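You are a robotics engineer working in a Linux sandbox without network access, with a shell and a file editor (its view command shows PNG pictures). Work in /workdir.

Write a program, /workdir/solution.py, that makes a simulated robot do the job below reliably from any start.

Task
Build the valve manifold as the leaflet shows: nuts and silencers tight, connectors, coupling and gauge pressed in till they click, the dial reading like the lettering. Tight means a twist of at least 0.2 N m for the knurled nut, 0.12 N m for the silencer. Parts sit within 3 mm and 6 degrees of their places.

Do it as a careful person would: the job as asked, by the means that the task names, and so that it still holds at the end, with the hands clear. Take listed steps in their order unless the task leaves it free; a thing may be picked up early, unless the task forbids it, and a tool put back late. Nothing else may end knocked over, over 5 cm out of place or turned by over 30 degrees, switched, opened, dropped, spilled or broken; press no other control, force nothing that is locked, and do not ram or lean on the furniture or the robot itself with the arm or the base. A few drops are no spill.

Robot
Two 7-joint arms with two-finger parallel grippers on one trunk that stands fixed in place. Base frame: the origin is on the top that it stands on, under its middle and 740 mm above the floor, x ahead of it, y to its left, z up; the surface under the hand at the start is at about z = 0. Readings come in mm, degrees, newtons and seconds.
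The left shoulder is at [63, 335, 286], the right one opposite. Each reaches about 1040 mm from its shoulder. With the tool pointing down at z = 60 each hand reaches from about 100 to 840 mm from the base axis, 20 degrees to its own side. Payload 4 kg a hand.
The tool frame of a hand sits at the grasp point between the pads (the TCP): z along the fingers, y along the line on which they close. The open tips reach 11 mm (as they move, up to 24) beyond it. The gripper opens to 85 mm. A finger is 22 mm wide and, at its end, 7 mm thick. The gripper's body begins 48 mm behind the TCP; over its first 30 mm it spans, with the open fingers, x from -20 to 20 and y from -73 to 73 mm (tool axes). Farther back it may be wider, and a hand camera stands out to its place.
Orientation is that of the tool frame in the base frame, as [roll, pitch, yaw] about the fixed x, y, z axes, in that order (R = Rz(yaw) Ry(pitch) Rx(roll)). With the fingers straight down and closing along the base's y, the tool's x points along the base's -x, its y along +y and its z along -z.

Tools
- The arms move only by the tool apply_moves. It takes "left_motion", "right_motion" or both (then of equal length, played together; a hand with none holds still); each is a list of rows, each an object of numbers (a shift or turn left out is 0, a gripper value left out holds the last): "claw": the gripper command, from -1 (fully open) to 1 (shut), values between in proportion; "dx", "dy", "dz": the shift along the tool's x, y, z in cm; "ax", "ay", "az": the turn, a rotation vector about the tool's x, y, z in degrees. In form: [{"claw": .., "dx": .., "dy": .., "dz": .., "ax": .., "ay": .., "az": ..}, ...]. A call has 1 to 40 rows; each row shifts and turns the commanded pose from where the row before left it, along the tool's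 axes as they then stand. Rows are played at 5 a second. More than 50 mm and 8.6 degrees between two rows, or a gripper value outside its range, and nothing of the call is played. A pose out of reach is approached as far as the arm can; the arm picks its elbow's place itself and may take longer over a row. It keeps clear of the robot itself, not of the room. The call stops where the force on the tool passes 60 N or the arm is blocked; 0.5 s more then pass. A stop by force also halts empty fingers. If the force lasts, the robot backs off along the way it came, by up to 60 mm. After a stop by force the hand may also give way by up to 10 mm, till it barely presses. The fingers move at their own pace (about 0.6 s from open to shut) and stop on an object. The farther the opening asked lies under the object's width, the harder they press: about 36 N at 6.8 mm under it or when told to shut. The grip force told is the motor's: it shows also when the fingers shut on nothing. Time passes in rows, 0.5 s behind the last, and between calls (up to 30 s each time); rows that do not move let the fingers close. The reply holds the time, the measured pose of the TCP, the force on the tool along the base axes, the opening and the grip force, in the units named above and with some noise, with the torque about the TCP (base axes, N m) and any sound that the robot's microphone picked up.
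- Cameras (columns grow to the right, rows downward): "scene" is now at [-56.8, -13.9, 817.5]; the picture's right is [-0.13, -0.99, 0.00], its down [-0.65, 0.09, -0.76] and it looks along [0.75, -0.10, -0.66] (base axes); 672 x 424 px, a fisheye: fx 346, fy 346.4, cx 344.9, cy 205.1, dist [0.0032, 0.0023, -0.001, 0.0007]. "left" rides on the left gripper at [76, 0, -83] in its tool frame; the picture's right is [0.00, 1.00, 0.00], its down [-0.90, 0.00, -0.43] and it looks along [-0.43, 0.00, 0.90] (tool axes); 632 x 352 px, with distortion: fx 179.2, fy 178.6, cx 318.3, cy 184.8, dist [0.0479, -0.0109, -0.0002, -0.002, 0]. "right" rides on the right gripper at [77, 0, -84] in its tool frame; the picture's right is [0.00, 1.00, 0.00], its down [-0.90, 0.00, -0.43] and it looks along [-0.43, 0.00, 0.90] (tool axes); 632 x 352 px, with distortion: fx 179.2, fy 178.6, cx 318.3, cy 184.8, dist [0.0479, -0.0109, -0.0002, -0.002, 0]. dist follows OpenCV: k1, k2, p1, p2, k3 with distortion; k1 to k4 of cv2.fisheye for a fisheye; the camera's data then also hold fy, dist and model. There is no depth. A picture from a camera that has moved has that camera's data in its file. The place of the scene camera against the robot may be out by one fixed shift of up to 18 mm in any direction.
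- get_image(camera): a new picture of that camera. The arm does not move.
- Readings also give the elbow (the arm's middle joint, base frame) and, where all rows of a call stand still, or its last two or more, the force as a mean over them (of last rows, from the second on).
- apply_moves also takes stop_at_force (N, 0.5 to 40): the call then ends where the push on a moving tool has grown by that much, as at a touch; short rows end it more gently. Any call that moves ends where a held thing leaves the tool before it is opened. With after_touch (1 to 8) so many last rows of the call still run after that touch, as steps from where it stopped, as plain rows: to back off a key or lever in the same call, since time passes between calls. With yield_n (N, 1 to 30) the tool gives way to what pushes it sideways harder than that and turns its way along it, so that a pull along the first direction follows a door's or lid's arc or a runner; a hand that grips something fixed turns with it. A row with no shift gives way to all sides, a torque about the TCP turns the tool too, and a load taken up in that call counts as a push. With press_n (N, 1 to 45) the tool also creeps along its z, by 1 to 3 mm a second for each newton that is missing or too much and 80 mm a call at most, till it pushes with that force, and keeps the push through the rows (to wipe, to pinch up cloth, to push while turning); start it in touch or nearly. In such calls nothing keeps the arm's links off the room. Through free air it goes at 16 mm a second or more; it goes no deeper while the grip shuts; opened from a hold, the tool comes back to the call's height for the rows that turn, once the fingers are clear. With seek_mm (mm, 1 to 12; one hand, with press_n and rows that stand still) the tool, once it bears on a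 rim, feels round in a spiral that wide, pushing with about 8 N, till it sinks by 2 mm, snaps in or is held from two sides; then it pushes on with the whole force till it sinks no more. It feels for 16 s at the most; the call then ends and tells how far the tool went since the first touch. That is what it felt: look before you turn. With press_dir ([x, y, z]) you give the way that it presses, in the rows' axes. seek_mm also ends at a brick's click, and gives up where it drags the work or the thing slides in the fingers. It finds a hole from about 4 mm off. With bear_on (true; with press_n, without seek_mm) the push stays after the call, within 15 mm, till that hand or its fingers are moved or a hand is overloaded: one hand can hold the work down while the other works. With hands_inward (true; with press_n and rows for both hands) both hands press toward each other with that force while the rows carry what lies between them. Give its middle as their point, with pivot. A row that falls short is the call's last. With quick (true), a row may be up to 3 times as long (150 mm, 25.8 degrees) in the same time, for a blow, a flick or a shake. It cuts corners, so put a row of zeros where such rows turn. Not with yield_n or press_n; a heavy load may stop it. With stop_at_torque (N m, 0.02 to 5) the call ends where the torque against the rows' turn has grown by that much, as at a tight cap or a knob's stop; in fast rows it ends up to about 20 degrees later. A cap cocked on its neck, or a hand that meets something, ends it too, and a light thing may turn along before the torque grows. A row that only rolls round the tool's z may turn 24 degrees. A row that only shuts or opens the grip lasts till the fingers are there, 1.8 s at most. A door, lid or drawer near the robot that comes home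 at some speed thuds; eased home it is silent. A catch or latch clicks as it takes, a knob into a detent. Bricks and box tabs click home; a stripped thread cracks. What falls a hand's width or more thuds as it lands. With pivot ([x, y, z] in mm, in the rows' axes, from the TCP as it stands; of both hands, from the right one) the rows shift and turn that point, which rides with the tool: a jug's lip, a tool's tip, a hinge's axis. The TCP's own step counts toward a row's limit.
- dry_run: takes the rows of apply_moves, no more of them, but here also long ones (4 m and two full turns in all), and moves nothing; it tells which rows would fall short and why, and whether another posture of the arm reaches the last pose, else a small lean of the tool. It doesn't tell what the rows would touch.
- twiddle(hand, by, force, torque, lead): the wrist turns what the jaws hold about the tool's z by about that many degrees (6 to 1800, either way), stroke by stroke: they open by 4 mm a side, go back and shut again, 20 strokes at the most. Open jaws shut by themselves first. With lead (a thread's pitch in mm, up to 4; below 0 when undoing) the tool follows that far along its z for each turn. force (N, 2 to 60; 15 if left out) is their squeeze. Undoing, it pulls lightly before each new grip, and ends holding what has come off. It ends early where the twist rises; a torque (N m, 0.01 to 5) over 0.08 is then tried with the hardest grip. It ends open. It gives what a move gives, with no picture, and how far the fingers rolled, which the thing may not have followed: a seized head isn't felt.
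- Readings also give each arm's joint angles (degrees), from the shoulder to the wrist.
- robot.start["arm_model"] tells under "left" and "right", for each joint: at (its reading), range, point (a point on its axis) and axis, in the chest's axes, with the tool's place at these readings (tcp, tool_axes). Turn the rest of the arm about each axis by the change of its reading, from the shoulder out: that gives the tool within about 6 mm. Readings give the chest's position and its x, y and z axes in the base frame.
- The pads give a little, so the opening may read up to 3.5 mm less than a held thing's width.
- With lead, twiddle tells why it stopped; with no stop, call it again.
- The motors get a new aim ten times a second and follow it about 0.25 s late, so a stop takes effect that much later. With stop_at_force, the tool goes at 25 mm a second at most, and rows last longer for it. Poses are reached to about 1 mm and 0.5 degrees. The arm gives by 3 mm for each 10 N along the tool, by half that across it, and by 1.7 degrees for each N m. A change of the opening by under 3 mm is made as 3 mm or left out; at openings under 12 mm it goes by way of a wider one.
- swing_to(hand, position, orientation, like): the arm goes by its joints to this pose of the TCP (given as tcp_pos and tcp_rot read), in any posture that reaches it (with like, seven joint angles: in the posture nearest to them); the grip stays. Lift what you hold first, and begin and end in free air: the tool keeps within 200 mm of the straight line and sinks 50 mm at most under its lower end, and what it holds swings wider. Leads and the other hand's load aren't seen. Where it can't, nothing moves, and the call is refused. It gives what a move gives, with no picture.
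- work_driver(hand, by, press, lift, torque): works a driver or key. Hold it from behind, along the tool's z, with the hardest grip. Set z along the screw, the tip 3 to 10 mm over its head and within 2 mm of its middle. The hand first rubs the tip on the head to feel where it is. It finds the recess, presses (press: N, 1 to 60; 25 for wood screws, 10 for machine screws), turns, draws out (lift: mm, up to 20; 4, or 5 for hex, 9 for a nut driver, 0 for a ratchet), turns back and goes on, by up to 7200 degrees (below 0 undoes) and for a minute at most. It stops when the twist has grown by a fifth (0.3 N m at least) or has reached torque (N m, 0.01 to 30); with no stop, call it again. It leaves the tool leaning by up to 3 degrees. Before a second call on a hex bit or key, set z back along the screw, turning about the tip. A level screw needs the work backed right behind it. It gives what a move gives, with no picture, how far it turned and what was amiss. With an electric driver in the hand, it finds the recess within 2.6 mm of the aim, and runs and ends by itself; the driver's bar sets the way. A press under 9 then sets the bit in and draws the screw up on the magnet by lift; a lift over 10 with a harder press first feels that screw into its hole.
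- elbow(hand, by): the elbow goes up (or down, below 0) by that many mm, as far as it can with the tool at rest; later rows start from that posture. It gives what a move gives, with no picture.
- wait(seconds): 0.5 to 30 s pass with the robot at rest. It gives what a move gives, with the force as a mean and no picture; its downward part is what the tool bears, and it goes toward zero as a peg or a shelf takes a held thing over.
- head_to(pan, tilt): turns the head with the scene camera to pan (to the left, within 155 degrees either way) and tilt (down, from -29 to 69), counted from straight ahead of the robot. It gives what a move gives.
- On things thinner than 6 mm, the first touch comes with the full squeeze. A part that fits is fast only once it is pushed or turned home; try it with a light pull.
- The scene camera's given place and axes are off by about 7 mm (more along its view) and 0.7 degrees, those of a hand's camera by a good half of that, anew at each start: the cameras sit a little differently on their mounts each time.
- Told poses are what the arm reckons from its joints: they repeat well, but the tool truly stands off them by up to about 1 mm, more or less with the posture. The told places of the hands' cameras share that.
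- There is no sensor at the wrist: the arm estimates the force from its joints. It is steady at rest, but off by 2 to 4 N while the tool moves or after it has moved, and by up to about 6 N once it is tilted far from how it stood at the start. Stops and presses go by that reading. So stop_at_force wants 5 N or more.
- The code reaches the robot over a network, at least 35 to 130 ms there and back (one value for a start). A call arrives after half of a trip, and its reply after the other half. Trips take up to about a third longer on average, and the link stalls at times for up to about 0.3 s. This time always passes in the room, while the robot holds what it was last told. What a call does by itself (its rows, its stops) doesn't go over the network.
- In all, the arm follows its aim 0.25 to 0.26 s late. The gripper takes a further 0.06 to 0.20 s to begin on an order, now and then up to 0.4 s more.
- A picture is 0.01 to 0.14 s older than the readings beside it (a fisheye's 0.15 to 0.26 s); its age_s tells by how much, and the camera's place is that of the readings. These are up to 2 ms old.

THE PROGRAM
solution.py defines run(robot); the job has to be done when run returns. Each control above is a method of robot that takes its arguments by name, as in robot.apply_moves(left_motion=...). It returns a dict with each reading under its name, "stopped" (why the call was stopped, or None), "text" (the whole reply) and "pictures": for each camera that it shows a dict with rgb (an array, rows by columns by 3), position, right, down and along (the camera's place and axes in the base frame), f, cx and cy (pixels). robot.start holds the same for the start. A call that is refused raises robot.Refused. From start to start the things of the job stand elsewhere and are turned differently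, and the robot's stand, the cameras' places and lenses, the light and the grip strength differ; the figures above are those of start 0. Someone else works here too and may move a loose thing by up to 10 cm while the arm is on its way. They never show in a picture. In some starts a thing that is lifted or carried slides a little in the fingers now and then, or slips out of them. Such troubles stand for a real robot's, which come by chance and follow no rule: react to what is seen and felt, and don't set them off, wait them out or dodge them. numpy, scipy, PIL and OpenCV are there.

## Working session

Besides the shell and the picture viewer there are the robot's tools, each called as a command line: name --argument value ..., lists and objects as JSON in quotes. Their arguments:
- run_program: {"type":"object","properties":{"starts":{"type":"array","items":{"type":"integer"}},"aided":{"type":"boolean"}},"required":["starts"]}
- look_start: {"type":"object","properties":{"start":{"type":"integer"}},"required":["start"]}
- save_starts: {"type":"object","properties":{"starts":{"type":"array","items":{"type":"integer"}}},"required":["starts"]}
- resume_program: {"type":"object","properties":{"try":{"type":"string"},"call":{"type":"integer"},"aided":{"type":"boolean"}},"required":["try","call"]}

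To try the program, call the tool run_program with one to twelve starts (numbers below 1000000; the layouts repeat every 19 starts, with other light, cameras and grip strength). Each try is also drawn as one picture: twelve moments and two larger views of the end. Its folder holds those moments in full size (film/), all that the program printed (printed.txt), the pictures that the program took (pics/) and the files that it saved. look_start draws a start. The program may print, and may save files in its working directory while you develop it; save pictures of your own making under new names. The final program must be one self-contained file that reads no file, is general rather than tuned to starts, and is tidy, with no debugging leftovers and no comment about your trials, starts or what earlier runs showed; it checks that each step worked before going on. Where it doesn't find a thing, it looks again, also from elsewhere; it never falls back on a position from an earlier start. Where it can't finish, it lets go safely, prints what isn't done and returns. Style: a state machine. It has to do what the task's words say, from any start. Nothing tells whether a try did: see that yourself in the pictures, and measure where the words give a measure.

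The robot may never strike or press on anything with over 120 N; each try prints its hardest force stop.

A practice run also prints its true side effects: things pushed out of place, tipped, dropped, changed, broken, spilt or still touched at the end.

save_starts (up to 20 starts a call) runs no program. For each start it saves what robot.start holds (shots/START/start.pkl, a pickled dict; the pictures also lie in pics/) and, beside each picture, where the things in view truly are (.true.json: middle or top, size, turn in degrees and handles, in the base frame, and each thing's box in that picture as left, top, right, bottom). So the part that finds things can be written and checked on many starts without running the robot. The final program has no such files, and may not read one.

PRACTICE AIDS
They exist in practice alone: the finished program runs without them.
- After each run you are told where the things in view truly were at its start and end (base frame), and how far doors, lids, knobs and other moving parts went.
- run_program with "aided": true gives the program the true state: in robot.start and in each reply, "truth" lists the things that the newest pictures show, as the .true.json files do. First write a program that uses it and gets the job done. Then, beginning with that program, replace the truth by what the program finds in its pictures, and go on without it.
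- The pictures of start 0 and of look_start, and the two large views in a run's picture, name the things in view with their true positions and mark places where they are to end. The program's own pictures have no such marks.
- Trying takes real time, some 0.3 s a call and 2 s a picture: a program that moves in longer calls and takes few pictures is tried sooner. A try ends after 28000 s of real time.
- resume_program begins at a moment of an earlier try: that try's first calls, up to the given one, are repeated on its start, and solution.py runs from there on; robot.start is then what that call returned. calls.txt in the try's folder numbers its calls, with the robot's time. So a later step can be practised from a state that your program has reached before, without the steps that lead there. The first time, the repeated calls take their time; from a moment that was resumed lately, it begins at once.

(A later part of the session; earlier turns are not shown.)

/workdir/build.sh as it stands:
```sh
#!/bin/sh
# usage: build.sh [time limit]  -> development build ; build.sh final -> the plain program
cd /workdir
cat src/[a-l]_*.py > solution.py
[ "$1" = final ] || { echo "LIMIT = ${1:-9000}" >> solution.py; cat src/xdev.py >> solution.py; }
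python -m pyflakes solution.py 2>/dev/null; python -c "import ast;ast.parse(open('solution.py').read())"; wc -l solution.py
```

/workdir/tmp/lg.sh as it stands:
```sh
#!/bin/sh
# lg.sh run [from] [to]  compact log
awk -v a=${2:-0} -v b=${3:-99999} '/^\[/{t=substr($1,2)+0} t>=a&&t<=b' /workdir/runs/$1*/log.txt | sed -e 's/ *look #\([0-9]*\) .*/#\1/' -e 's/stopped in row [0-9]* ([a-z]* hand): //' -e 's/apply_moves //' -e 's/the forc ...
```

View /workdir/tmp/m.png

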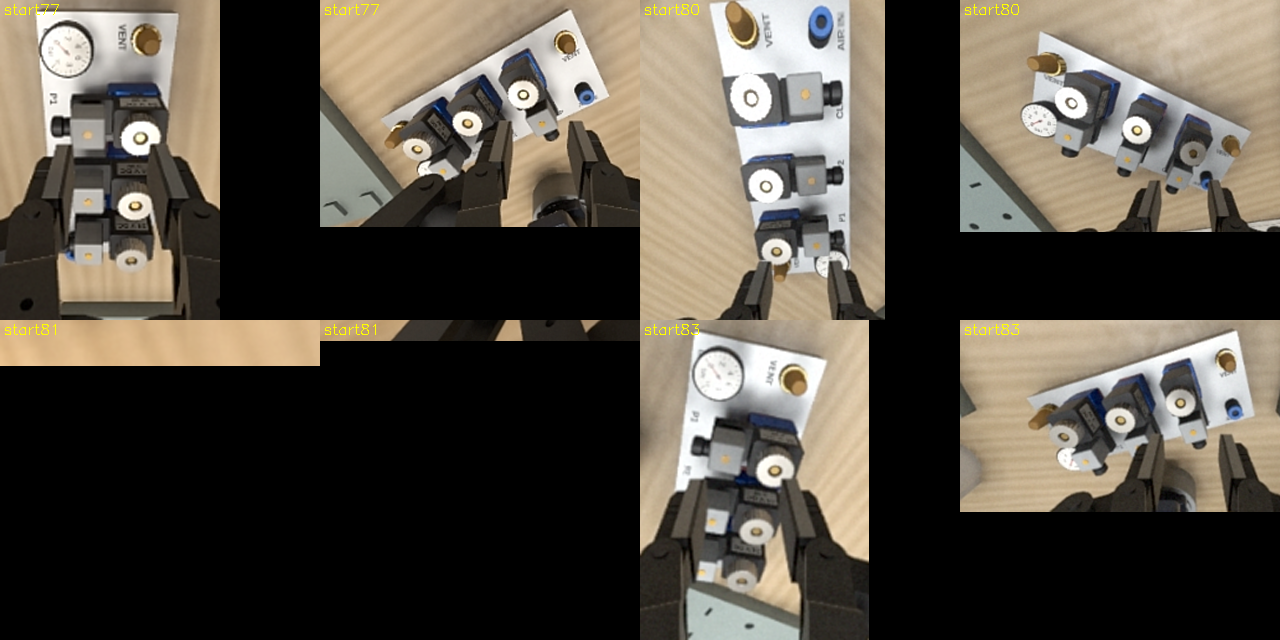

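```bash
cd /workdir && cat src/l_job.py
```

```text
# ---------------------------------------------------------------------------
# The job: a state machine in which every state returns the next one
# ---------------------------------------------------------------------------

CLEAR_POSES = {'left': moved(down(20), (130, 540, 360)), 'right': moved(down(180), (270, -260, 360))}
EFFORT_PER_SEAT = 20


def roll_rows(degrees):
    count = math.ceil(abs(degrees) / STROKE_STEP)
    return [{'az': degrees / count} for _ in range(count)]


class Job:
    def __init__(self, robot):
        self.rig, self.bench = Rig(robot), Bench()
        self.pilot = Pilot(self.rig, self.bench)
        self.scout = Scout(self.pilot)
        self.effort, self.attempts, self.views = collections.Counter(), 0, []
        self.kind = self.part = self.move = self.landing = None
        self.is_surveyed = self.is_checked = False

    def run(self):
        state = self.survey
        while state:
            try:
                state = state()
            except Exception as trouble:
                print(f'Setback in {state.__name__}: {trouble}')
                self.effort[self.kind] += 1
                state = None if state == self.finish else self.recover
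        for kind in KINDS:
            if self.bench.open_seats(kind):
                print(f'Not done: {len(self.bench.open_seats(kind))} x {kind.name}')

    @property
    def arm(self):
        return self.pilot.arm

    def excess(self):
        """How far the effort spent on the present step has passed what it may take."""
        return self.effort[self.kind] - (EFFORT_PER_SEAT * len(self.kind.seats) if self.kind else 3)

    # Getting to know the bench

    def survey(self):
        """Takes the arms out of the picture and finds the fixtures with the head's camera."""
        rig, bench = self.rig, self.bench
        for arm, T in CLEAR_POSES.items():
            rig.move(arm, moved(rig.aims[arm], (370 - rig.aims[arm][2, 3]) * UP))
            rig.swing(arm, T, joints_for(arm, T))
        bench.places = {}
        bench.parts = [Part(kind, place, place.local) for kind in (SEALS, BODIES, COILS, NUTS) for place in kind.pockets]
        bench.seek_wall(self.scout.overview((LEAFLET, VALVE_TRAY, PLATE, FITTING_TRAY), 7. * self.effort[None]))
        return self.inspect

    def inspect(self):
        """Takes a closer look at the fixtures and finds the fittings."""
        bench, pilot = self.bench, self.pilot
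        work = np.array([bench.places[fixture][:3, 3] for fixture in (PLATE, FITTING_TRAY)])
        views = self.scout.use(min(ARMS, key=lambda arm: np.linalg.norm(work - SHOULDERS[arm], axis=1).max()))
        self.scout.find_again(FITTING_TRAY)
        for corner in ((-70, -110, 0), (-70, 110, 0), (70, 110, 0), (70, -110, 0)):
            views += filter(None, [pilot.look_at(carry(bench.places[FITTING_TRAY], corner), 300)])
        either_way = [bench.places[FITTING_TRAY] @ turn(2, yaw) for yaw in (0, 180)]
        bench.seek_fixture(FITTING_TRAY, views[-4:], either_way, 12, 4)
        for fixture in (LEAFLET, VALVE_TRAY):
            before = bench.places[fixture]
            if bench.seek_fixture(fixture, views, [before @ turn(2, a) for a in range(-6, 7, 3)], 60, 6) < FAIR_MATCH:
                bench.places[fixture] = before
            elif fixture is LEAFLET:
                bench.places[WALL] = bench.places[LEAFLET] @ inverse(before) @ bench.places[WALL]
        bench.adjust(views)
        self.scout.take_stock(views, bench.places[FITTING_TRAY][:3, 3], 260)
        pilot.margin, self.is_surveyed = WORK_MARGIN, True
        return self.choose

    def search(self):
        return self.choose if self.scout.search(self.kind, self.bench.open_seats(self.kind)) else self.finish

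    def examine(self):
        self.scout.locate(self.part)
        return self.choose

    def look_again(self):
        """No move has been found: what is known of the plate, the parts and those in their way may be wrong."""
        self.effort[self.kind] += 5
        self.pilot.refused.clear()
        self.scout.find_again(PLATE)
        parts = [part for part in self.bench.parts if not part.is_home and (part.kind is self.kind or not part.place)]
        for part in sorted(parts, key=lambda part: part.kind is self.kind):
            self.scout.locate(part)
        return self.choose

    # Deciding

    def choose(self):
        """Picks the leaflet's next step, a part for it and a move for that part."""
        bench = self.bench
        kind = next((kind for kind in KINDS if bench.open_seats(kind)), None)
        if kind is None:
            return self.finish if self.is_checked else self.check_all
        self.kind, self.move, self.attempts = kind, None, 0
        self.effort[kind] += 1
        if self.excess() > 0:
            return self.finish
        parts = [part for part in bench.parts if part.kind is kind and not part.is_home]
        if kind in bench.missing() and (bench.last_seen is not None or not parts):
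            return self.search
        for part in [part for part in parts if not part.is_examined][:1]:
            self.part = part
            return self.examine
        seats, stages = bench.open_seats(kind), STAGES
        for part in [part for part in parts if part.place in seats][:1]:
            parts, seats = [part], [part.place]
            stages = [Planner.in_place] if kind.thread or kind.clicks else STAGES
        planners = {part: Planner(bench, self.pilot.spaces(part), kind, seats) for part in parts}
        for stage in itertools.takewhile(lambda _: not self.move, stages):
            for part, planner in planners.items():
                source = part.place or Place(None, part.local), bench.pose(part)
                move = planner.best(stage, [source], self.move.cost if self.move else np.inf)
                if move:
                    self.part, self.move = part, move
        if not self.move:
            return self.search if kind in bench.missing() else self.look_again
        take = self.move.take
        bench.correct(self.part, moved(take.pose, (bench.pose(self.part) - take.pose)[2, 3] * UP)
                      if take is self.move.put else take.pose)
        self.head_for(self.move.put)
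        return self.approach

    def head_for(self, put):
        self.move.put, self.landing = put, inverse(self.bench.pose(put.place)) @ put.pose

    def goal(self):
        """The tool's pose with the held part where it is to be let go."""
        return self.bench.pose(self.move.put.place) @ self.landing @ self.pilot.hold.tool

    def height(self):
        return (self.pilot.tool - self.goal())[2, 3]

    # Taking a part

    def approach(self):
        """Brings the open hand over the part, and makes sure of where that lies."""
        pilot, part, take = self.pilot, self.part, self.move.take
        self.scout.use(self.move.arm)
        self.rig.grip(self.arm, take.opening)
        pilot.go(take.empty.top, take.empty.joints)
        self.views = []
        if self.sight_part():
            pilot.way_out = [take.empty.top]
            pilot.straight(self.bench.pose(part) @ inverse(take.pose) @ take.empty.bend)
            if self.sight_part():
                return self.grasp if take.opening else self.drag
            pilot.withdraw()
        return self.choose

    def sight_part(self):
        """Fits the part and its fixture anew; tells whether the planned grasp still suits."""
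        bench, part, kind, take = self.bench, self.part, self.kind, self.move.take
        self.views.append(self.pilot.look())
        if part.base and not self.scout.track(part.base, self.views):
            self.pilot.withdraw()
            self.scout.find_again(part.base)
            return False
        T = bench.pose(part)
        spot = self.scout.spot(kind, T, self.views, part)
        if spot.views:
            sighting = spot.judge(T, on_level(2.5, 4) if part.place or kind.rests_at(T) else anyhow(1.2, 2))
            if not part.place and (sighting.match < .6 or gap(sighting.pose, T)[0] > 2.5):
                sighting = max(sighting, spot.identify(), key=lambda sighting: sighting.merit)
            if not sighting.is_sure:
                part.is_examined = False
                return False
            T = self.scout.right_way_up(part, sighting.pose, self.views[-1])
            if kind is GAUGES and self.move.put.place in kind.seats and take is not self.move.put:
                T = T @ turn(2, dial_turn(spot.views, [T] * len(spot.views)) or 0.)
            bench.correct(part, T)
        return np.linalg.norm((T - take.pose)[:2, 3]) < 3 and gap(T, take.pose)[1] < 6

    def grasp(self):
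        pilot, part, take = self.pilot, self.part, self.move.take
        aim, direction = self.bench.pose(part) @ take.hold.tool, take.empty.direction
        goal = pilot.true_to(aim)
        pilot.straight(moved(goal, 40 * direction))
        pilot.way_out.insert(0, moved(goal, 45 * direction))
        short = pilot.feel(goal)
        if self.rig.readings['stopped'] and short < 3.5:
            pilot.straight(moved(pilot.tool, 2 * direction), settle=True)
        if short > 3.5 or abs(self.rig.grip(self.arm, 0) - take.hold.width) > 3:
            self.rig.grip(self.arm, take.opening)
            self.distrust(take.hold, 12)
            part.is_examined = False
            raise Setback(f'the fingers have missed the {self.kind.name}')
        x, _, z = offset(aim, pilot.tool)[:3]
        pilot.hold, self.rig.sounds = take.hold.at(take.hold.tool @ shift(x, 0, z)), ''
        self.bench.parts.remove(part)
        if take is self.move.put:
            return self.tighten if self.kind.thread else self.press
        return self.lift

    def distrust(self, failed, cost):
        for hold in holds_of(self.kind):
            hold.cost += cost * (hold.width == failed.width and abs(hold.lean - failed.lean) < 8)

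    def lift(self):
        pilot, take = self.pilot, self.move.take
        pilot.way_out = [moved(pilot.tool, (take.loaded.bend - take.tool)[:3, 3]), take.loaded.top]
        pilot.straight(pilot.way_out[0], 5., stop_at_force=20)
        pilot.withdraw()
        return self.carry

    def drag(self):
        pilot, part, take, put = self.pilot, self.part, self.move.take, self.move.put
        pilot.way_out.insert(0, pilot.tool)
        pilot.feel(moved(self.bench.pose(part) @ take.hold.tool, -4 * take.empty.direction), 5.)
        self.rig.aims[self.arm] = pilot.tool
        pilot.press(self.rig.rows_to(self.arm, moved(pilot.tool, (put.tool - take.tool)[:3, 3]), 3.), 7.)
        pilot.way_out = [put.empty.bend, put.empty.top]
        self.bench.correct(part, blend(take.pose, put.pose, .7))
        part.is_examined = False
        pilot.withdraw()
        return self.choose

    # Putting it down

    def carry(self):
        put = self.move.put
        self.pilot.go(put.loaded.top, put.loaded.joints)
        self.views = []
        return self.insert if self.sight_goal() else self.rethink

    def sight_goal(self):
        """Fits the held part and the fixture anew; tells whether the planned stance still suits."""
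        pilot, put = self.pilot, self.move.put
        self.views.append(pilot.look())
        held = self.scout.measure_hold(self.views[-1], self.move.take.tool)
        if self.has_slipped():
            raise Setback(f'the {self.kind.name} has slipped out')
        if held is None:
            return False
        tool = self.views[-1].tools[self.arm]
        held = inverse(tool) @ self.scout.right_way_up(self.part, tool @ held, self.views[-1])
        if self.kind is GAUGES and put.place in GAUGES.seats:
            skew = dial_turn(self.views, [view.tools[self.arm] @ held for view in self.views])
            if skew is None:
                return False
            held = held @ turn(2, skew)
        pilot.hold = pilot.hold.at(inverse(held))
        if put.place.base and not self.scout.track(put.place.base, self.views):
            pilot.withdraw()
            self.scout.find_again(put.place.base)
            return False
        distance, angle = gap(self.goal(), put.tool)
        return distance < 3.5 and angle < 5

    def has_slipped(self):
        return self.rig.width(self.arm) < self.pilot.hold.width / 2

    def rethink(self):
        """Finds a stance for the part as it is held now; after some attempts, no longer at a seat."""
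        self.attempts += 1
        self.effort[self.kind] += .5
        seats = [seat for seat in self.kind.seats if self.bench.is_free(seat)]
        seats *= self.move.put.place in self.kind.seats and self.attempts < 5
        planner = Planner(self.bench, {self.arm: self.pilot.space(self.arm)}, self.kind, seats)
        put = planner.place_for(self.arm, self.pilot.hold, self.attempts < 7)
        if put is None or self.attempts > 9:
            return self.let_go
        self.head_for(put)
        return self.carry

    def insert(self):
        """Lines the part up over its place and lowers it until it touches."""
        pilot, put, kind = self.pilot, self.move.put, self.kind
        direction, on_seat = put.loaded.direction, put.place in kind.seats
        over = (put.place.depth + 7 if put.place.depth else 30) * direction
        pilot.way_out = [put.loaded.top]
        pilot.straight(moved(self.goal(), over), 10.)
        if not self.sight_goal():
            pilot.withdraw()
            return self.rethink
        goal = pilot.true_to(self.goal())
        pilot.straight(moved(goal, over - 2 * direction))
        pilot.way_out.insert(0, moved(goal, over))
        pilot.feel(moved(goal, -2 * direction))
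        if self.has_slipped():
            raise Setback(f'the {kind.name} has slipped out')
        if on_seat and kind.clicks:
            return self.press
        highest = 2.5 + (kind.thread.height if on_seat and kind.thread else 0.)
        if self.height() > highest and put.place.depth:
            pilot.press([STILL] * 3, 10., seek_mm=4)
        if self.height() > highest + 3 * (not put.place.depth):
            return self.back_off
        return self.tighten if on_seat and kind.thread and put.hold.is_straight and pilot.hold.is_straight else self.release

    def back_off(self):
        """The part hasn't gone in; if it won't come out either, it stays."""
        self.attempts += 1
        self.rig.move(self.arm, moved(self.pilot.tool, 1.5 * UP), settle=True)
        if not self.rig.move(self.arm, moved(self.pilot.tool, (self.move.put.place.depth + 7) * UP), 3., stop_at_force=12):
            self.pilot.feel(self.goal())
            self.part.is_fast = self.kind.clicks
            return self.release
        self.pilot.way_out = [self.move.put.loaded.top]
        self.pilot.withdraw()
        return self.rethink

    def press(self):
        """Feels for the hole if need be, and presses the part in until it clicks."""
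        if self.height() > 3.5:
            self.pilot.press([STILL] * 3, 28., seek_mm=4)
        for force in (30., 40.):
            if not self.has_clicked() and self.height() < 4:
                self.pilot.press([STILL] * 5, force)
        self.part.is_fast = self.has_clicked()
        return self.release if self.part.is_fast else self.back_off

    def has_clicked(self):
        return any(word in self.rig.sounds for word in ('snap', 'click'))

    def tighten(self):
        """Runs the part down in long strokes, then turns it until the twist has risen to the torque."""
        rig, arm, thread, part = self.rig, self.arm, self.kind.thread, self.part
        (low, high), width, start = self.move.put.arc, self.pilot.hold.width, rig.aims[self.arm]
        height, full = self.height(), 360 * thread.height / thread.lead
        part.turned = max(part.turned, full - 360 * (height + .7) / thread.lead)
        roll, turned, part.is_fast = 0., 0., False
        while not part.is_fast and turned < full + 720:
            if part.turned < full - 400:
                by = min(high - roll, full - 380 - part.turned)
                reply = rig.play(arm, [{'claw': claw(width - 3)}] + roll_rows(by) + [STILL])
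                rig.aims[arm] = rig.aims[arm] @ turn(2, by)
                if reply['stopped'] or abs(rig.width(arm) - width) > 3.5:
                    break
                rig.grip(arm, width + 8)
            else:
                by = min(high - roll, 90.)
                reply = rig.call('twiddle', hand=arm, by=by, force=15, lead=thread.lead, torque=thread.torque)
                rig.aims[arm], part.is_fast = self.pilot.tool, 'rose to the torque' in (reply['stopped'] or '')
                if reply['stopped']:
                    break
            turned, part.turned = turned + by, part.turned + by
            lower = start @ shift(z=min(thread.lead * turned / 360, max(height - .5, 0.))) @ turn(2, roll + by)
            rig.play(arm, rig.rows_to(arm, lower, 5.) + roll_rows(low - roll - by))
            rig.aims[arm], roll = lower @ turn(2, low - roll - by), low
        return self.release

    def release(self):
        pilot, part, put = self.pilot, self.part, self.move.put
        self.rig.grip(self.arm, put.opening)
        self.bench.add(part, self.bench.pose(put.place) @ pose(R=self.landing[:3, :3]), put.place.base and put.place)
        pilot.hold, pilot.way_out = None, [put.empty.top]
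        pilot.straight(moved(pilot.tool, 45 * put.empty.direction), 10.)
        self.views = [pilot.look()]
        pilot.withdraw()
        part.seatings += put.place in self.kind.seats
        return self.verify if part.place else self.choose

    def verify(self):
        """Sees whether the part stands right in its place; if in doubt, from two more sides."""
        bench, part, kind = self.bench, self.part, self.kind
        is_done = part.place in kind.seats and (part.is_fast or not (kind.thread or kind.clicks))
        for attempt in range(2):
            if attempt:
                self.views = self.pilot.look_round([carry(bench.pose(part), kind.shape.middle)] * 2, 200)
            self.scout.track(part.base, self.views)
            sighting = self.scout.standing(kind, part.place, bench.pose(part), self.views, part)
            is_right = sighting and (not is_done or (sighting.pose - bench.pose(part))[2, 3] < 2.5)
            if is_right:
                break
        if not sighting:
            bench.lose(part)
        elif is_done and (is_right or part.seatings > 2):
            if not is_right:
                print(f'In doubt: a {kind.name} does not look right after {part.seatings} attempts')
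            if kind is GAUGES:
                self.read_dial(sighting.pose)
            part.is_home = True
            self.pilot.refused.clear()
        else:
            bench.correct(part, sighting.pose)
        return self.choose

    def read_dial(self, T):
        """A gauge that has clicked in can't be turned any more; a crooked dial can only be reported."""
        upright = pose(T[:3, 3], self.bench.pose(self.part.place)[:3, :3])
        skew = dial_turn(self.views, [upright] * len(self.views))
        if skew is not None and abs(skew) > 6:
            print(f'Not done: the dial is turned by {skew:.0f} degrees')

    # Troubles, and the end

    def recover(self):
        """Gets the hand into free air again."""
        pilot = self.pilot
        self.rig.aims[self.arm] = pilot.tool
        if pilot.hold and self.has_slipped():
            pilot.hold, self.bench.last_seen = None, pilot.tool[:3, 3]
            self.distrust(self.move.take.hold, 3)
        if self.excess() > 6:
            return self.finish
        pilot.withdraw()
        if not self.is_surveyed:
            return self.survey if self.excess() <= 0 else self.finish
        return self.rethink if pilot.hold else self.choose

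    def let_go(self):
        """Lowers a part for which there is no stance onto the table, as it is held."""
        pilot = self.pilot
        planner = Planner(self.bench, {self.arm: pilot.space(self.arm)}, self.kind, [])
        for spot, roll in itertools.product(planner.open_spots(self.arm), ROLLS):
            over = pose(spot + pilot.tool[2, 3] * UP, (roll @ pilot.tool)[:3, :3])
            joints = pilot.space(self.arm).postures([over, moved(over, (45 - over[2, 3]) * UP)], 0.)
            if joints:
                pilot.go(over, joints[0])
                break
        pilot.way_out = [pilot.tool]
        pilot.feel(moved(pilot.tool, -pilot.tool[2, 3] * UP))
        self.rig.grip(self.arm, pilot.hold.width + 14)
        pilot.hold, self.bench.last_seen = None, pilot.tool[:3, 3]
        pilot.withdraw()
        return self.choose

    def check_all(self):
        """A last look at the whole manifold; a part that is no longer in its place is looked at closely."""
        self.is_checked = True
        bench = self.bench
        views = self.pilot.look_round([carry(bench.places[PLATE], (x, 0, 60)) for x in (-60, 60, 0)], 230)
        if views and self.scout.track(PLATE, views):
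            for part in [part for part in bench.parts if part.kind.thread or part.kind.clicks]:
                if not self.scout.standing(part.kind, part.place, bench.pose(part), views, part):
                    self.kind, self.part, self.views, part.is_home = part.kind, part, views, False
                    self.verify()
        return self.choose

    def finish(self):
        if self.pilot.hold:
            self.let_go()
        self.pilot.withdraw()
        for arm in (self.arm, other(self.arm)):
            self.pilot.park(arm)


def run(robot):
    Job(robot).run()
```

```bash
cd /workdir && cat src/k_scout.py src/xdev.py
```

```text
# ---------------------------------------------------------------------------
# Keeping the bench up to date
# ---------------------------------------------------------------------------

HEAD_POSES = ((-40, 62), (5, 65), (45, 58))
HOLD_PLAY = vec(1, 0, .4)


class Scout:
    def __init__(self, pilot):
        self.pilot, self.rig, self.bench, self.calibrated = pilot, pilot.rig, pilot.bench, set()

    def overview(self, fixtures, pan=0.):
        """Finds fixtures anywhere on the table with the head's camera."""
        views, poses = [], [flat_pose(400, 100, yaw) for yaw in range(-180, 180, 6)]
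        for turned_by, tilted_by in HEAD_POSES:
            self.rig.call('head_to', pan=turned_by + pan, tilt=tilted_by)
            self.rig.call('wait', seconds=.5)
            views.append(self.rig.look('scene'))
        for fixture in fixtures:
            if self.bench.seek_fixture(fixture, views, poses, (450, 750), 10) < .3:
                raise Setback(f'the {NAMES[fixture]} is not in sight')
        return views

    def use(self, arm):
        """Makes an arm the acting one; gives the views that its camera's calibration has taken."""
        if arm != self.pilot.arm or not self.calibrated:
            self.pilot.park(other(arm))
            self.pilot.arm = arm
        return [] if arm in self.calibrated else self.calibrate()

    def look_round(self, point, distance, obliquity):
        """Two views of a point; the other arm takes them if it is nearer and the acting one can't."""
        nearest = min(ARMS, key=lambda arm: np.linalg.norm(point - SHOULDERS[arm]))
        for arm in dict.fromkeys((self.pilot.arm, nearest)):
            self.use(arm)
            self.rig.grip(arm, FULL_OPENING)
            views = self.pilot.look_round([point] * 2, distance, obliquity)
            if len(views) == 2:
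                break
        return views

    def calibrate(self):
        pilot, bench, views = self.pilot, self.bench, []
        self.rig.grip(pilot.arm, FULL_OPENING)
        for x, distance, obliquity in ((0, 300, 10), (-70, 240, 30), (70, 240, 10), (0, 240, 30),
                                       (40, 270, 20), (-40, 270, 5)):
            target = carry(bench.places[PLATE], (x, 0, PLATE_TOP))
            views += filter(None, [pilot.look_at(target, distance, views, obliquity)])
            if len(views) == 1:
                yaws = [a + b for a in (0, 180) for b in range(-9, 10, 3)]
                bench.seek_fixture(PLATE, views, [bench.places[PLATE] @ turn(2, yaw) for yaw in yaws], 110, 5)
            good = bench.calibrate(views) if len(views) >= 4 else []
            if len(good) >= 4 or len(good) == 3 and len(views) > 4:
                if self.calibrated:
                    bench.adjust(good)
                self.calibrated.add(pilot.arm)
                return good
        self.rig.mounts[pilot.arm] = HERE
        raise Setback('the pictures of the plate disagree')

    def track(self, fixture, views):
        """Fits a fixture anew; if it fits badly, it is sought all about its old place."""
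        bench, before = self.bench, self.bench.places[fixture]
        match, near = bench.refit(fixture, views), bench.places[fixture]
        if match < GOOD_MATCH or gap(before, near)[0] > 3:
            poses = [before @ turn(2, yaw) for yaw in range(-35, 36, 5)]
            bench.seek_fixture(fixture, views[-1:], poses, 120, 5)
            wide = bench.refit(fixture, views[-1:])
            if wide < match + .03:
                bench.places[fixture] = near
            match = max(match, wide)
        if match < FAIR_MATCH:
            bench.places[fixture] = before
        return match >= FAIR_MATCH

    def find_again(self, fixture):
        """Looks for a fixture from farther off, and then over the whole table."""
        for attempt in range(2):
            views = self.pilot.look_round([self.bench.places[fixture][:3, 3]], 330, 10)
            if views and self.track(fixture, views):
                return
            if not attempt:
                self.pilot.park(self.pilot.arm)
                self.overview([fixture])
        raise Setback(f'the {NAMES[fixture]} is not in sight')

    def spot(self, kind, T, views, *but):
        return Spot(kind, carry(T, kind.shape.middle), views, self.bench.bodies(*but))

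    def standing(self, kind, place, T, views, *but):
        """The best sighting of a part on a place's stud or in its hole, at any height; None if it isn't there."""
        spot = self.spot(kind, T, views, *but)
        heights = np.arange(0, min(place.depth, 16) + 1, 4) if place in kind.seats else [0]
        sightings = [spot.judge(moved(T, height * UP), (.7, .7, 1.5, 1, 1, 2)) for height in heights if spot.views]
        sightings = [(s.score - .04 * height, s) for s, height in zip(sightings, heights) if s.is_sure]
        return max(sightings, key=lambda pair: pair[0])[1] if sightings else None

    def right_way_up(self, part, T, view):
        """The pose, or its decoy once the views of the part's pins speak for that on the whole."""
        if part.kind.decoy is None:
            return T
        poses, hands = (T, T @ part.kind.decoy), view.hands()[:len(ARMS)]
        faith = part.faith + pins_lead(view, part.kind.shape, poses, self.bench.bodies(part) + hands)
        part.faith = abs(faith)
        return T if faith >= 0 else poses[1]

    def take_stock(self, views, centre, half, seats=()):
        """Adds the missing parts that the views show: in pockets, on some seats, or lying about the centre."""
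        bench = self.bench
        for kind in bench.missing():
            for place in kind.pockets + [seat for seat in seats if seat in kind.seats]:
                if kind in bench.missing() and bench.is_free(place):
                    sighting = self.standing(kind, place, bench.pose(place), views)
                    if sighting:
                        bench.add(Part(kind, place), sighting.pose, place)
        for least_match, level in itertools.product((.6, 0.), (0., (TRAY_TOP + PLATE_TOP) / 2)):
            self.find_loose(views, vec(*centre[:2], level), half, least_match)

    def find_loose(self, views, centre, half, least_match):
        bench, found = self.bench, []
        backdrops = [Backdrop(view, bench.bodies()) for view in views if bench.missing()]
        for kind in dict.fromkeys(bench.missing()):
            poses = [moved(T, centre) for poses in kind.ways_to_lie(45) for T in poses]
            for T in best_places(backdrops, kind.shape, poses, half, 4, bench.missing().count(kind) + 2):
                spot = self.spot(kind, T, views)
                found += [(spot.identify(), kind)] if spot.views else []
        taken = []
        for sighting, kind in sorted(found, key=lambda pair: -pair[0].merit - 2 * pair[0].match):
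            middle = carry(sighting.pose, kind.shape.middle)
            if (sighting.is_sure and sighting.merit > .3 and sighting.match > least_match and kind in bench.missing()
                    and all(np.linalg.norm(middle - point) > 22 for point in taken)):
                taken.append(middle)
                bench.add(Part(kind), sighting.pose)

    def locate(self, part):
        """A close look at a loose part from two sides."""
        bench, middle = self.bench, carry(self.bench.pose(part), part.kind.shape.middle)
        views = self.look_round(middle, 220, 25)
        if not views:
            raise Setback(f'there is no view of the {part.kind.name}')
        for fixture in WORK:
            if fixture.distance(carry(inverse(bench.places[fixture]), middle[None]))[0] < 60:
                self.track(fixture, views)
        bench.lose(part)
        known = len(bench.parts)
        self.take_stock(views, middle, 36, [part.place])
        for found in bench.parts[known:]:
            if found.kind is part.kind:
                found.is_examined, bench.last_seen = True, None
                for view in views:
                    bench.correct(found, self.right_way_up(found, bench.pose(found), view))

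    def search(self, kind, seats):
        """Looks where a part was last seen, at the fixtures, and then all over the table, until one is found."""
        bench, count = self.bench, self.bench.missing().count(kind)
        first = bench.places[kind.pockets[0].base][:3, 3] if bench.last_seen is None else bench.last_seen * (1, 1, 0)
        grid = [vec(x, y, 0) for x in (60, 260, 460, 660) for y in range(-700, 800, 200)]
        grid = [point for point in grid if carry(inverse(bench.places[WALL]), point)[1] < -40]
        targets = [first] + sorted([bench.places[f][:3, 3] for f in WORK] + grid,
                                   key=lambda point: np.linalg.norm(point - first))
        for target in targets:
            views = self.look_round(target, 280, 15)
            for fixture in WORK if views else []:
                if np.linalg.norm(bench.places[fixture][:3, 3] - target) < 220:
                    self.track(fixture, views)
            if views:
                self.take_stock(views, target, 170, seats)
            if bench.missing().count(kind) < count:
                bench.last_seen = None
                return True
        return False

    def measure_hold(self, view, taken_at):
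        """The held part's pose in the tool frame as a view shows it; None if it can't be made out.

        A picture tells little about shifts along the line of sight, so only a clear gain counts as a slide.
        """
        hold, arm = self.pilot.hold, self.pilot.arm
        shape, held, tool = hold.shape, inverse(hold.tool), view.tools[arm]
        across = unit(np.cross(BACK, carry(held, shape.middle) - CAMERA))
        give = HOLD_PLAY * across / (HOLD_PLAY @ across ** 2)
        pivot = shift(z=tip_reach(hold.width) - 6)
        backdrop = Backdrop(view, self.bench.bodies(), carry(tool @ held, 60 * CUBE))
        size = max(support([backdrop], shape, tool @ held)[1], 100.)

        def fitted(slide, swing, sigma):
            T = moved(pivot @ turn(1, swing) @ inverse(pivot) @ held, slide)
            fit, = refine([Fit(shape, T, sigma, arm)], [view], (), (4, 3, 2, 2, 1.5, 1.5))
            error = (carry(fit.pose, shape.middle) - carry(T, shape.middle)) * (1, 0, 1)
            doubt = .15 * slide.any() + .004 * np.linalg.norm(slide) + .025 * (error @ across) ** 2 + .1 * bool(swing)
            merit = fit.match + .25 * support([backdrop], shape, fit.in_room(view))[0] / size - doubt
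            return merit, fit.match, moved(fit.pose, (error @ across) * give - error)

        falls = [unit(-T[2, :3] * (1, 0, 1)) for T in (tool, taken_at)]
        falls = falls[:1 + (angle_between(*falls) > 20)]
        slides = [0 * UP] + [mm * fall for fall in falls for mm in (-6, -3, 2.5, 5, 8, 11, 14, 17)]
        fits = [fitted(slide, 0, (1.5, 1.2, 1.5, 1.5, 1.5, .4)) for slide in slides]
        if max(match for _, match, _ in fits) < .55:
            fits += [fitted(mm * falls[0], swing, (2, 1.2, 2, 1.5, 5, .4))
                     for mm in (0, 5, 11) for swing in (-30, -14, 14, 30)]
        merit, match, T = max(fits, key=lambda fit: fit[0])
        view.load = [(shape, tool @ T)]
        return T if merit > .3 else None


import pickle, time, traceback, inspect as _inspect
np.set_printoptions(precision=1, suppress=True, linewidth=200)
SHOTS, EXTRA, _log, JOB = [], {}, [], []
_print = print
def log(*a):
    if not _log: _log.append(open('log.txt', 'w'))
    _log[0].write(' '.join(map(str, a)) + '\n'); _log[0].flush()
def print(*a):
    log('!!', *a); _print(f"t{JOB[0].rig.readings['time']:.0f}", *a)
def desc(T): return f"p{np.round(T[:3,3],1)} yaw{heading(T):.1f} tilt{angle_between(T[:3,2],UP):.1f}"
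def _pack(b):
    names = {**NAMES, WALL: 'wall'}
    def pl(p):
        return None if p.place is None else ('seat', p.kind.seats.index(p.place)) if p.place in p.kind.seats else ('pocket', p.kind.pockets.index(p.place))
    return dict(places={names[f]: T for f, T in b.places.items()}, parts=[(KINDS.index(p.kind), pl(p), p.local, p.is_home) for p in b.parts])
_look = Rig.look
def _kept_look(rig, camera):
    v = _look(rig, camera); j = JOB[0]
    d = {k: x for k, x in rig.readings.items() if k not in ('pictures', 'arm_model', 'text')}
    pic = dict(rig.readings['pictures'][camera]); pic['png'] = cv2.imencode('.png', pic.pop('rgb'))[1]
    h = j.pilot.hold
    d.update(cam=camera, tag=STATE[0], pic=pic, bench=_pack(j.bench), kind=j.kind and KINDS.index(j.kind), hold=h and (h.tool, h.width), mounts=dict(rig.mounts))
    SHOTS.append(d); v.number = len(SHOTS) - 1
    log(f'    look #{v.number} {camera}')
    return v
Rig.look = _kept_look
CALLS, STATE = [0], ['']
_call = Rig.call
def _logged_call(rig, control, **kw):
    CALLS[0] += 1
    try: r = _call(rig, control, **kw)
    except rig.robot.Refused as e:
        log('    REFUSED', control, str(e)[:200]); raise
    arm = kw.get('hand') or ('left' if 'left_motion' in kw else 'right')
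    if r.get('stopped') or r.get('heard') or 'press_n' in kw or control == 'twiddle':
        ex = {k: x for k, x in r.items() if k not in rig.robot.start and k not in ('heard', 'stopped', 'text', 'pictures')}
        log(f"    c{CALLS[0]} {control} {({k: x for k, x in kw.items() if not k.endswith('motion') and k not in ('hand', 'press_dir', 'like', 'position', 'orientation')})} z{r[arm + '_tcp_pos'][2]} F{r[arm + '_wrist_force']} w{r[arm + '_gripper_width']} stop:{str(r.get('stopped'))[:70]} heard:{r.get('heard')} ")
    return r
Rig.call = _logged_call
def dst(s):
    t = s.tool
    return f"lean{angle_between(t[:3,2],-UP):.0f}{'^' if t[2,0]>0 else 'v'} sl{math.degrees(math.asin(abs(t[2,1]))):.0f} op{s.opening-s.hold.width:.0f} arc{s.arc} at{s.pose[:3,3].round()}"
def _state(name):
    f = getattr(Job, name)
    @functools.wraps(f)
    def g(self):
        STATE[0] = name; t = time.process_time()
        log(f"[{self.rig.readings['time']:.0f}s c{CALLS[0]}] {name} {self.kind.name if self.kind else ''} {self.arm}")
        if self.rig.readings['time'] > LIMIT and name == 'choose': return self.finish
        try: r = f(self)
        except (Setback, self.rig.robot.Refused): raise
        except Exception:
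            log(traceback.format_exc()); _print('BUG', traceback.format_exc()[-300:]); raise
        if name == 'choose' and r == self.approach:
            m = self.move; p = m.put.place
            log(f"  PLAN {m.arm} c{m.cost:.0f} w{m.take.hold.width:.0f} {'seat' if p in self.kind.seats else 'pocket' if p in self.kind.pockets else 'table'} | {dst(m.take)} | {dst(m.put)} cpu{time.process_time() - t:.0f}")
        if name == 'inspect':
            for f_, T in self.bench.places.items(): log('  ', NAMES.get(f_, 'wall'), desc(T))
            for p in self.bench.parts[12:]: log('  ', p.kind.name, 'pocket' if p.place else 'loose', desc(self.bench.pose(p)))
            log('   missing', [k.name for k in self.bench.missing()])
        if name == 'verify': log('  ->', 'lost' if self.part not in self.bench.parts else 'HOME' if self.part.is_home else 'standing')
        return r
    setattr(Job, name, g)
for _n in 'survey inspect examine search look_again choose approach grasp lift drag carry rethink insert back_off press tighten release verify recover let_go check_all finish'.split(): _state(_n)
def _after(cls, name, fn):
    f = getattr(cls, name)
    @functools.wraps(f)
    def g(self, *a, **k):
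        before = fn(self, a, None, None); r = f(self, *a, **k); fn(self, a, r, [before]); return r
    setattr(cls, name, g)
def _true(pilot, held):
    if held is None: return ''
    T = pilot.tool @ held; m = carry(T, pilot.hold.shape.middle)
    c = [(np.linalg.norm(np.array(t['centre']) - m), n, t) for n, t in enumerate(pilot.rig.readings.get('truth') or []) if 'centre' in t]
    if not c or min(c)[0] > 22: return ''
    t = min(c)[2]
    return f"TRUE{np.array(t['centre']) - m} tilt {t['tilt']}/{tilt(T):.0f}"
def _fix(name):
    def fn(b, a, r, before):
        if before is None: return b.places.get(a[0])
        d = offset(before[0], b.places[a[0]]) if before[0] is not None else np.zeros(6)
        if len(a) < 3 or len(a[2]) > 1: log(f'    {name} {NAMES[a[0]][-5:]} m{r:.2f} d{d[[0, 1, 5]]}')
    return fn
_after(Bench, 'refit', _fix('refit')); _after(Bench, 'seek_fixture', _fix('seek'))
_after(Bench, 'calibrate', lambda b, a, r, before: before and log(f'    calibrate n{len(r)}', offset(HERE, a[0][0].mounts[a[0][0].camera])))
_after(Bench, 'adjust', lambda b, a, r, before: before and log('    adjust', offset(HERE, a[0][0].mounts[a[0][0].camera])))
_after(Bench, 'add', lambda b, a, r, before: before and log('    add', a[0].kind.name, desc(a[1]), 'placed' if a[0].place else 'loose'))
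_after(Scout, 'measure_hold', lambda s, a, r, before: before and log('    hold', None if r is None else np.r_[(r - inverse(s.pilot.hold.tool))[:3, 3], rotvec(r[:3, :3] @ s.pilot.hold.tool[:3, :3])], _true(s.pilot, r)))
_after(Scout, 'standing', lambda s, a, r, before: before and STATE[0] in ('verify', 'check_all') and log('    standing', a[0].name, r and f'c{r.colour:.1f} m{r.match:.2f} {offset(a[2], r.pose)}'))
_after(Spot, 'judge', lambda s, a, r, before: before and _inspect.stack()[2].function == 'sight_part' and log(f'    part c{r.colour:.1f} m{r.match:.2f} {offset(a[0], r.pose)}'))
_after(Spot, 'identify', lambda s, a, r, before: before and r.merit > 0 and log(f'    identify {s.kind.name} c{r.colour:.1f} m{r.match:.2f} M{r.merit:.2f} {desc(r.pose)}'))
_after(Pilot, 'feel', lambda s, a, r, before: before and log(f'    feel short{r:.1f} miss{(s.tool - a[0])[:2, 3]}', f'h{JOB[0].height():.1f}' if s.hold else ''))
_after(Pilot, 'press', lambda s, a, r, before: before and s.hold and log(f'    pressed h{JOB[0].height():.1f} off{(s.tool - JOB[0].goal())[:2, 3]}'))
_after(Rig, 'grip', lambda s, a, r, before: before and a[1] == 0 and log(f'    grip {r}'))
_after(Scout, 'right_way_up', lambda s, a, r, before: before and a[0].kind.decoy is not None and log(f'    faith{a[0].faith:.0f}' + ' FLIP' * (r is not a[1])))
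_needle = dial_turn
def dial_turn(views, poses):
    r = _needle(views, poses); log('    needle', r); return r
def run(robot):
    JOB.append(Job(robot))
    if 'RESUME' in globals():
        d = pickle.loads(RESUME); j = JOB[0]; inv = {v: k for k, v in NAMES.items()}; inv['wall'] = WALL
        j.bench.places = {inv[k]: T for k, T in d['bench']['places'].items()}
        for k, pl, local, home in d['bench']['parts']:
            p = Part(KINDS[k], pl and (KINDS[k].seats if pl[0] == 'seat' else KINDS[k].pockets)[pl[1]], local); p.is_home = p.is_fast = home; p.is_examined = True; j.bench.parts.append(p)
        j.rig.mounts.update(d['mounts']); j.pilot.arm = d['cam']; j.scout.calibrated = {a for a in ARMS if not np.allclose(d['mounts'][a], HERE)}
        j.pilot.margin, j.is_surveyed = 18., True; j.survey = j.choose
        if 'HACK' in globals(): HACK(j)
    try: JOB[0].run()
    except Exception:
        log(traceback.format_exc()); _print(traceback.format_exc()[-900:])
    finally:
        pickle.dump(SHOTS, open('shots.pkl', 'wb')); log('END', JOB[0].rig.readings['time'])
```

```bash
cd /workdir && ./build.sh 3600 && python -c "import solution" && W=260 tmp/lg.sh 023_start83 | grep -n -i -B2 -A2 'back_off\|rethink\|FLIP' | head -50; W=260 tmp/lg.sh 023_start80 | grep -n -i -B2 -A2 'back_off\|rethink\|FLIP' | head -30
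```

```text
2763 solution.py
125-[1485s release| add knurled nut p[170.1 78.9 85.8] yaw-131.8 tilt0.0 placed|#105
126-[1489s verify| standing knurled nut c1.2 m0.84 [0.1 0.1 0.2 0. 0. 0 ]| -> HOME
127:[1489s examine|#106|#107| identify connector c2.6 m0.57 M2.66 p[444.4 -254. 27.5] yaw147.9 tilt173.3| add connector p[444.4 -254. 27.5] yaw147.9 tilt173.3 loose| faith5 FLIP| faith23
128-[1504s choose| PLAN left c12 w24 seat | lean0^ sl0 op14 at[244. -190. 23.] | lean0v sl0 op14 at[172. -42. 66.] cpu1
129-[1504s approach|#108| part c0.9 m0.86 [0. -0.2 0 0. 0. 0.6]| faith98|#109| part c0.7 m0.78 [-0.2 0. 0 0. 0. 0.1]| faith225
--
164-[1723s grasp| feel short0.2 miss[0.4 0.2] | grip 39.4
165-[1733s carry| REFUSED swing_to it found no way there; nothing moved|#133| hold [-1.9 0.6 1.6 0.3 1.3 0 ] 
166:[1744s rethink
167-[1744s carry|#134| hold [0. 0 0 0.1 0.3 0 ] | refit tings m1.00 d[-0.2 -0.3 0.1]
168-[1747s insert|#135| hold [0. -0.1 0. 0.1 -0.2 0 ] | c875 z49.6 w39.4 stop:force | feel short3.8 miss[-0.6 0.5] h1.6
--
185-[1836s insert|#146| hold [-0.4 -0.1 -0.1 0. -0.3 0. ] | c934 z62.7 w18.7 stop:force | feel short11.0 miss[-0.8 0.3] h8.3
186-[1842s press| c935 {'press_n': 28.0, 'seek_mm': 4} z59.5 w18.7 stop:it sank and bears again, or is held fro | pressed h5.1 off[-2.8 -0.5]
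187:[1850s back_off
188:[1855s rethink
189-[1855s carry|#147| hold [0. 0.2 0 0 0.3 0. ] 
190-[1857s insert|#148| hold [0 0.3 0 -0.1 -0.2 0. ] | c946 z63.1 w18.7 stop:force | feel short11.0 miss[-0.6 -0.3] h8.7
178-[1838s insert|#140| hold [-0.3 0.2 -0.1 0 0.4 0 ] | c909 z63.1 w18.7 stop:force | feel short9.9 miss[-0.3 0.3] h8.1
179-[1845s press| c910 {'press_n': 28.0, 'seek_mm': 4} z60.0 w18.7 | pressed h5.0 off[0.2 -0.3]
180:[1862s back_off
181:[1866s rethink
182-[1866s carry|#141| hold [0.1 -0.2 0. 0. -0.2 0. ] 
183-[1868s insert|#142| hold [0.1 0. 0. 0.2 -0.4 0. ] | c921 z65.4 w18.7 stop:force | feel short12.3 miss[0.9 0.4] h10.3
```

run_program --starts '[85,86,87,88]'

```text
start 85: the program ran to its end; ended at 2358 s after 1188 calls; force stops 0; side effects: none; picture: runs/024_start85/film.png
truly, at the start (base frame, mm): valve manifold middle [247.0, -199.0, 49.0], turned -51.0 degrees; seal plate middle [235.0, 203.0, 31.0], turned -108.0 degrees; valve body middle [307.0, 181.0, 37.0], turned -108.0 degrees; solenoid coil middle [400.0, 151.0, 38.0], turned -108.0 degrees; seal plate middle [217.0, 145.0, 31.0], turned -108.0 degrees; valve body middle [289.0, 123.0, 37.0], turned -108.0 degrees; solenoid coil middle [382.0, 93.0, 38.0], turned -108.0 degrees; seal plate middle [199.0, 87.0, 31.0], turned -108.0 degrees; valve body middle [270.0, 64.0, 37.0], turned -108.0 degrees; solenoid coil middle [364.0, 35.0, 38.0], turned -108.0 degrees; knurled nut middle [222.0, -439.0, 29.0], turned 180.0 degrees; coil connector middle [288.0, -439.0, 31.0], turned -90.0 degrees; knurled nut middle [222.0, -500.0, 29.0], turned 180.0 degrees; coil connector middle [288.0, -500.0, 31.0], turned -90.0 degrees; knurled nut middle [222.0, -561.0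, 29.0], turned 180.0 degrees; coil connector middle [288.0, -561.0, 31.0], turned -90.0 degrees
truly, at the end (base frame, mm): valve manifold middle [247.0, -198.0, 49.0], turned -51.0 degrees; valve body middle [261.0, -187.0, 46.0], turned -51.0 degrees; solenoid coil middle [253.0, -193.0, 70.0], turned -51.0 degrees; valve body middle [225.0, -142.0, 46.0], turned -50.0 degrees; solenoid coil middle [217.0, -148.0, 70.0], turned -52.0 degrees; valve body middle [296.0, -233.0, 46.0], turned -52.0 degrees; solenoid coil middle [289.0, -239.0, 70.0], turned -52.0 degrees; knurled nut middle [228.0, -139.0, 92.0], turned -77.0 degrees; coil connector middle [231.0, -211.0, 76.0], turned -51.0 degrees; knurled nut middle [265.0, -184.0, 92.0], turned -161.0 degrees; coil connector middle [195.0, -165.0, 76.0], turned -52.0 degrees; knurled nut middle [301.0, -229.0, 92.0], turned -179.0 degrees; coil connector middle [267.0, -256.0, 76.0], turned -52.0 degrees; silencer middle [202.0, -92.0, 42.0], turned -75.0 degrees; silencer middle [340.0, -266.0, 42.0], turned -114.0 degrees; air coupling middle [290.0, -299.0, 34.0], turned -71.0 degrees
t143 Setback in carry: stopped (right hand): the held thing left the tool; the commanded pose is now the measured one
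t246 Setback in lift: stopped in row 8 (right hand): the held thing left the tool; the commanded pose is now the measured one
t973 Setback in lift: stopped in row 7 (right hand): the held thing left the tool; the commanded pose is now the measured one
t982 Setback in carry: the valve body has slipped out

start 86: the program ran to its end; ended at 2299 s after 1102 calls; force stops 0; side effects: none; picture: runs/024_start86/film.png
truly, at the start (base frame, mm): valve manifold middle [371.0, 267.0, 49.0], turned 54.0 degrees; seal plate middle [613.0, 600.0, 31.0], turned -130.0 degrees; valve body middle [670.0, 552.0, 37.0], turned -130.0 degrees; solenoid coil middle [746.0, 490.0, 38.0], turned -130.0 degrees; seal plate middle [574.0, 553.0, 31.0], turned -130.0 degrees; valve body middle [631.0, 505.0, 37.0], turned -130.0 degrees; solenoid coil middle [707.0, 443.0, 38.0], turned -130.0 degrees; seal plate middle [535.0, 506.0, 31.0], turned -130.0 degrees; valve body middle [593.0, 459.0, 37.0], turned -130.0 degrees; solenoid coil middle [668.0, 396.0, 38.0], turned -130.0 degrees; knurled nut middle [200.0, 169.0, 29.0], turned 135.0 degrees; coil connector middle [247.0, 122.0, 31.0], turned -135.0 degrees; knurled nut middle [157.0, 126.0, 29.0], turned 135.0 degrees; coil connector middle [75.0, 41.0, 12.0], turned 157.0 degrees; knurled nut middle [114.0, 83.0, 29.0], turned 135.0 degrees; coil connector middle [99.0, -8.0, 12.0], turned -11.0 degrees
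truly, at the end (base frame, mm): valve manifold middle [370.0, 267.0, 49.0], turned 54.0 degrees; seal plate middle [352.0, 280.0, 30.0], turned 54.0 degrees; valve body middle [356.0, 278.0, 46.0], turned 55.0 degrees; solenoid coil middle [330.0, 225.0, 70.0], turned 55.0 degrees; valve body middle [390.0, 324.0, 46.0], turned 53.0 degrees; solenoid coil middle [399.0, 318.0, 70.0], turned 54.0 degrees; seal plate middle [318.0, 233.0, 30.0], turned 54.0 degrees; valve body middle [322.0, 230.0, 46.0], turned 53.0 degrees; solenoid coil middle [365.0, 272.0, 70.0], turned 54.0 degrees; knurled nut middle [386.0, 327.0, 92.0], turned 127.0 degrees; coil connector middle [353.0, 209.0, 76.0], turned 55.0 degrees; knurled nut middle [352.0, 280.0, 92.0], turned 151.0 degrees; coil connector middle [387.0, 255.0, 76.0], turned 54.0 degrees; knurled nut middle [318.0, 233.0, 92.0], turned 166.0 degrees; coil connector middle [422.0, 302.0, 76.0], turned 54.0 degrees; silencer middle [281.0, 195.0, 42.0], turned -40.0 degrees

start 87: the program ran to its end; ended at 2071 s after 976 calls; force stops 0; side effects: none; picture: runs/024_start87/film.png
truly, at the start (base frame, mm): valve manifold middle [303.0, 263.0, 49.0], turned -26.0 degrees; seal plate middle [600.0, 601.0, 31.0], turned -120.0 degrees; valve body middle [664.0, 563.0, 37.0], turned -120.0 degrees; solenoid coil middle [749.0, 514.0, 38.0], turned -120.0 degrees; seal plate middle [569.0, 549.0, 31.0], turned -120.0 degrees; valve body middle [633.0, 511.0, 37.0], turned -120.0 degrees; solenoid coil middle [718.0, 461.0, 38.0], turned -120.0 degrees; seal plate middle [538.0, 496.0, 31.0], turned -120.0 degrees; valve body middle [602.0, 458.0, 37.0], turned -120.0 degrees; solenoid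 coil middle [687.0, 408.0, 38.0], turned -120.0 degrees; knurled nut middle [200.0, 169.0, 29.0], turned 135.0 degrees; coil connector middle [247.0, 122.0, 31.0], turned -135.0 degrees; knurled nut middle [157.0, 126.0, 29.0], turned 135.0 degrees; coil connector middle [248.0, -106.0, 12.0], turned -12.0 degrees; knurled nut middle [114.0, 83.0, 29.0], turned 135.0 degrees; coil connector middle [161.0, 36.0, 31.0], turned -135.0 degrees
truly, at the end (base frame, mm): valve manifold middle [303.0, 262.0, 49.0], turned -26.0 degrees; seal plate middle [261.0, 308.0, 30.0], turned -27.0 degrees; valve body middle [258.0, 303.0, 46.0], turned -26.0 degrees; solenoid coil middle [254.0, 294.0, 70.0], turned -26.0 degrees; seal plate middle [313.0, 282.0, 30.0], turned -26.0 degrees; valve body middle [311.0, 277.0, 46.0], turned -26.0 degrees; solenoid coil middle [307.0, 269.0, 70.0], turned -26.0 degrees; seal plate middle [365.0, 257.0, 30.0], turned -26.0 degrees; valve body middle [363.0, 252.0, 46.0], turned -26.0 degrees; solenoid coil middle [359.0, 244.0, 70.0], turned -26.0 degrees; knurled nut middle [313.0, 282.0, 92.0], turned 169.0 degrees; coil connector middle [242.0, 269.0, 76.0], turned -26.0 degrees; knurled nut middle [261.0, 308.0, 92.0], turned 156.0 degrees; coil connector middle [346.0, 218.0, 76.0], turned -26.0 degrees; knurled nut middle [365.0, 257.0, 92.0], turned 152.0 degrees; coil connector middle [294.0, 243.0, 76.0], turned -26.0 degrees

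start 88: the program ran to its end; ended at 1945 s after 959 calls; force stops 0; side effects: none; picture: runs/024_start88/film.png
truly, at the start (base frame, mm): valve manifold middle [390.0, 401.0, 49.0], turned -178.0 degrees; seal plate middle [660.0, 623.0, 31.0], turned -129.0 degrees; valve body middle [718.0, 575.0, 37.0], turned -129.0 degrees; solenoid coil middle [794.0, 514.0, 38.0], turned -129.0 degrees; seal plate middle [621.0, 575.0, 31.0], turned -129.0 degrees; valve body middle [679.0, 528.0, 37.0], turned -129.0 degrees; solenoid coil middle [755.0, 466.0, 38.0], turned -129.0 degrees; seal plate middle [583.0, 528.0, 31.0], turned -129.0 degrees; valve body middle [641.0, 481.0, 37.0], turned -129.0 degrees; solenoid coil middle [717.0, 419.0, 38.0], turned -129.0 degrees; knurled nut middle [200.0, 169.0, 29.0], turned 135.0 degrees; coil connector middle [280.0, 162.0, 12.0], turned -126.0 degrees; knurled nut middle [157.0, 126.0, 29.0], turned 135.0 degrees; coil connector middle [204.0, 79.0, 31.0], turned -135.0 degrees; knurled nut middle [114.0, 83.0, 29.0], turned 135.0 degrees; coil connector middle [161.0, 36.0, 31.0], turned -135.0 degrees
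truly, at the end (base frame, mm): valve manifold middle [389.0, 401.0, 49.0], turned -177.0 degrees; seal plate middle [332.0, 376.0, 30.0], turned 180.0 degrees; valve body middle [332.0, 382.0, 46.0], turned -177.0 degrees; solenoid coil middle [332.0, 392.0, 70.0], turned -177.0 degrees; seal plate middle [391.0, 380.0, 30.0], turned -177.0 degrees; valve body middle [448.0, 387.0, 46.0], turned -177.0 degrees; solenoid coil middle [448.0, 397.0, 70.0], turned -177.0 degrees; seal plate middle [449.0, 382.0, 30.0], turned -178.0 degrees; valve body middle [390.0, 384.0, 46.0], turned -178.0 degrees; solenoid coil middle [390.0, 395.0, 70.0], turned -178.0 degrees; knurled nut middle [448.0, 382.0, 92.0], turned -150.0 degrees; coil connector middle [331.0, 420.0, 76.0], turned -177.0 degrees; knurled nut middle [390.0, 379.0, 92.0], turned 138.0 degrees; coil connector middle [447.0, 425.0, 76.0], turned -177.0 degrees; knurled nut middle [332.0, 377.0, 92.0], turned -81.0 degrees; coil connector middle [389.0, 423.0, 76.0], turned -178.0 degrees
```

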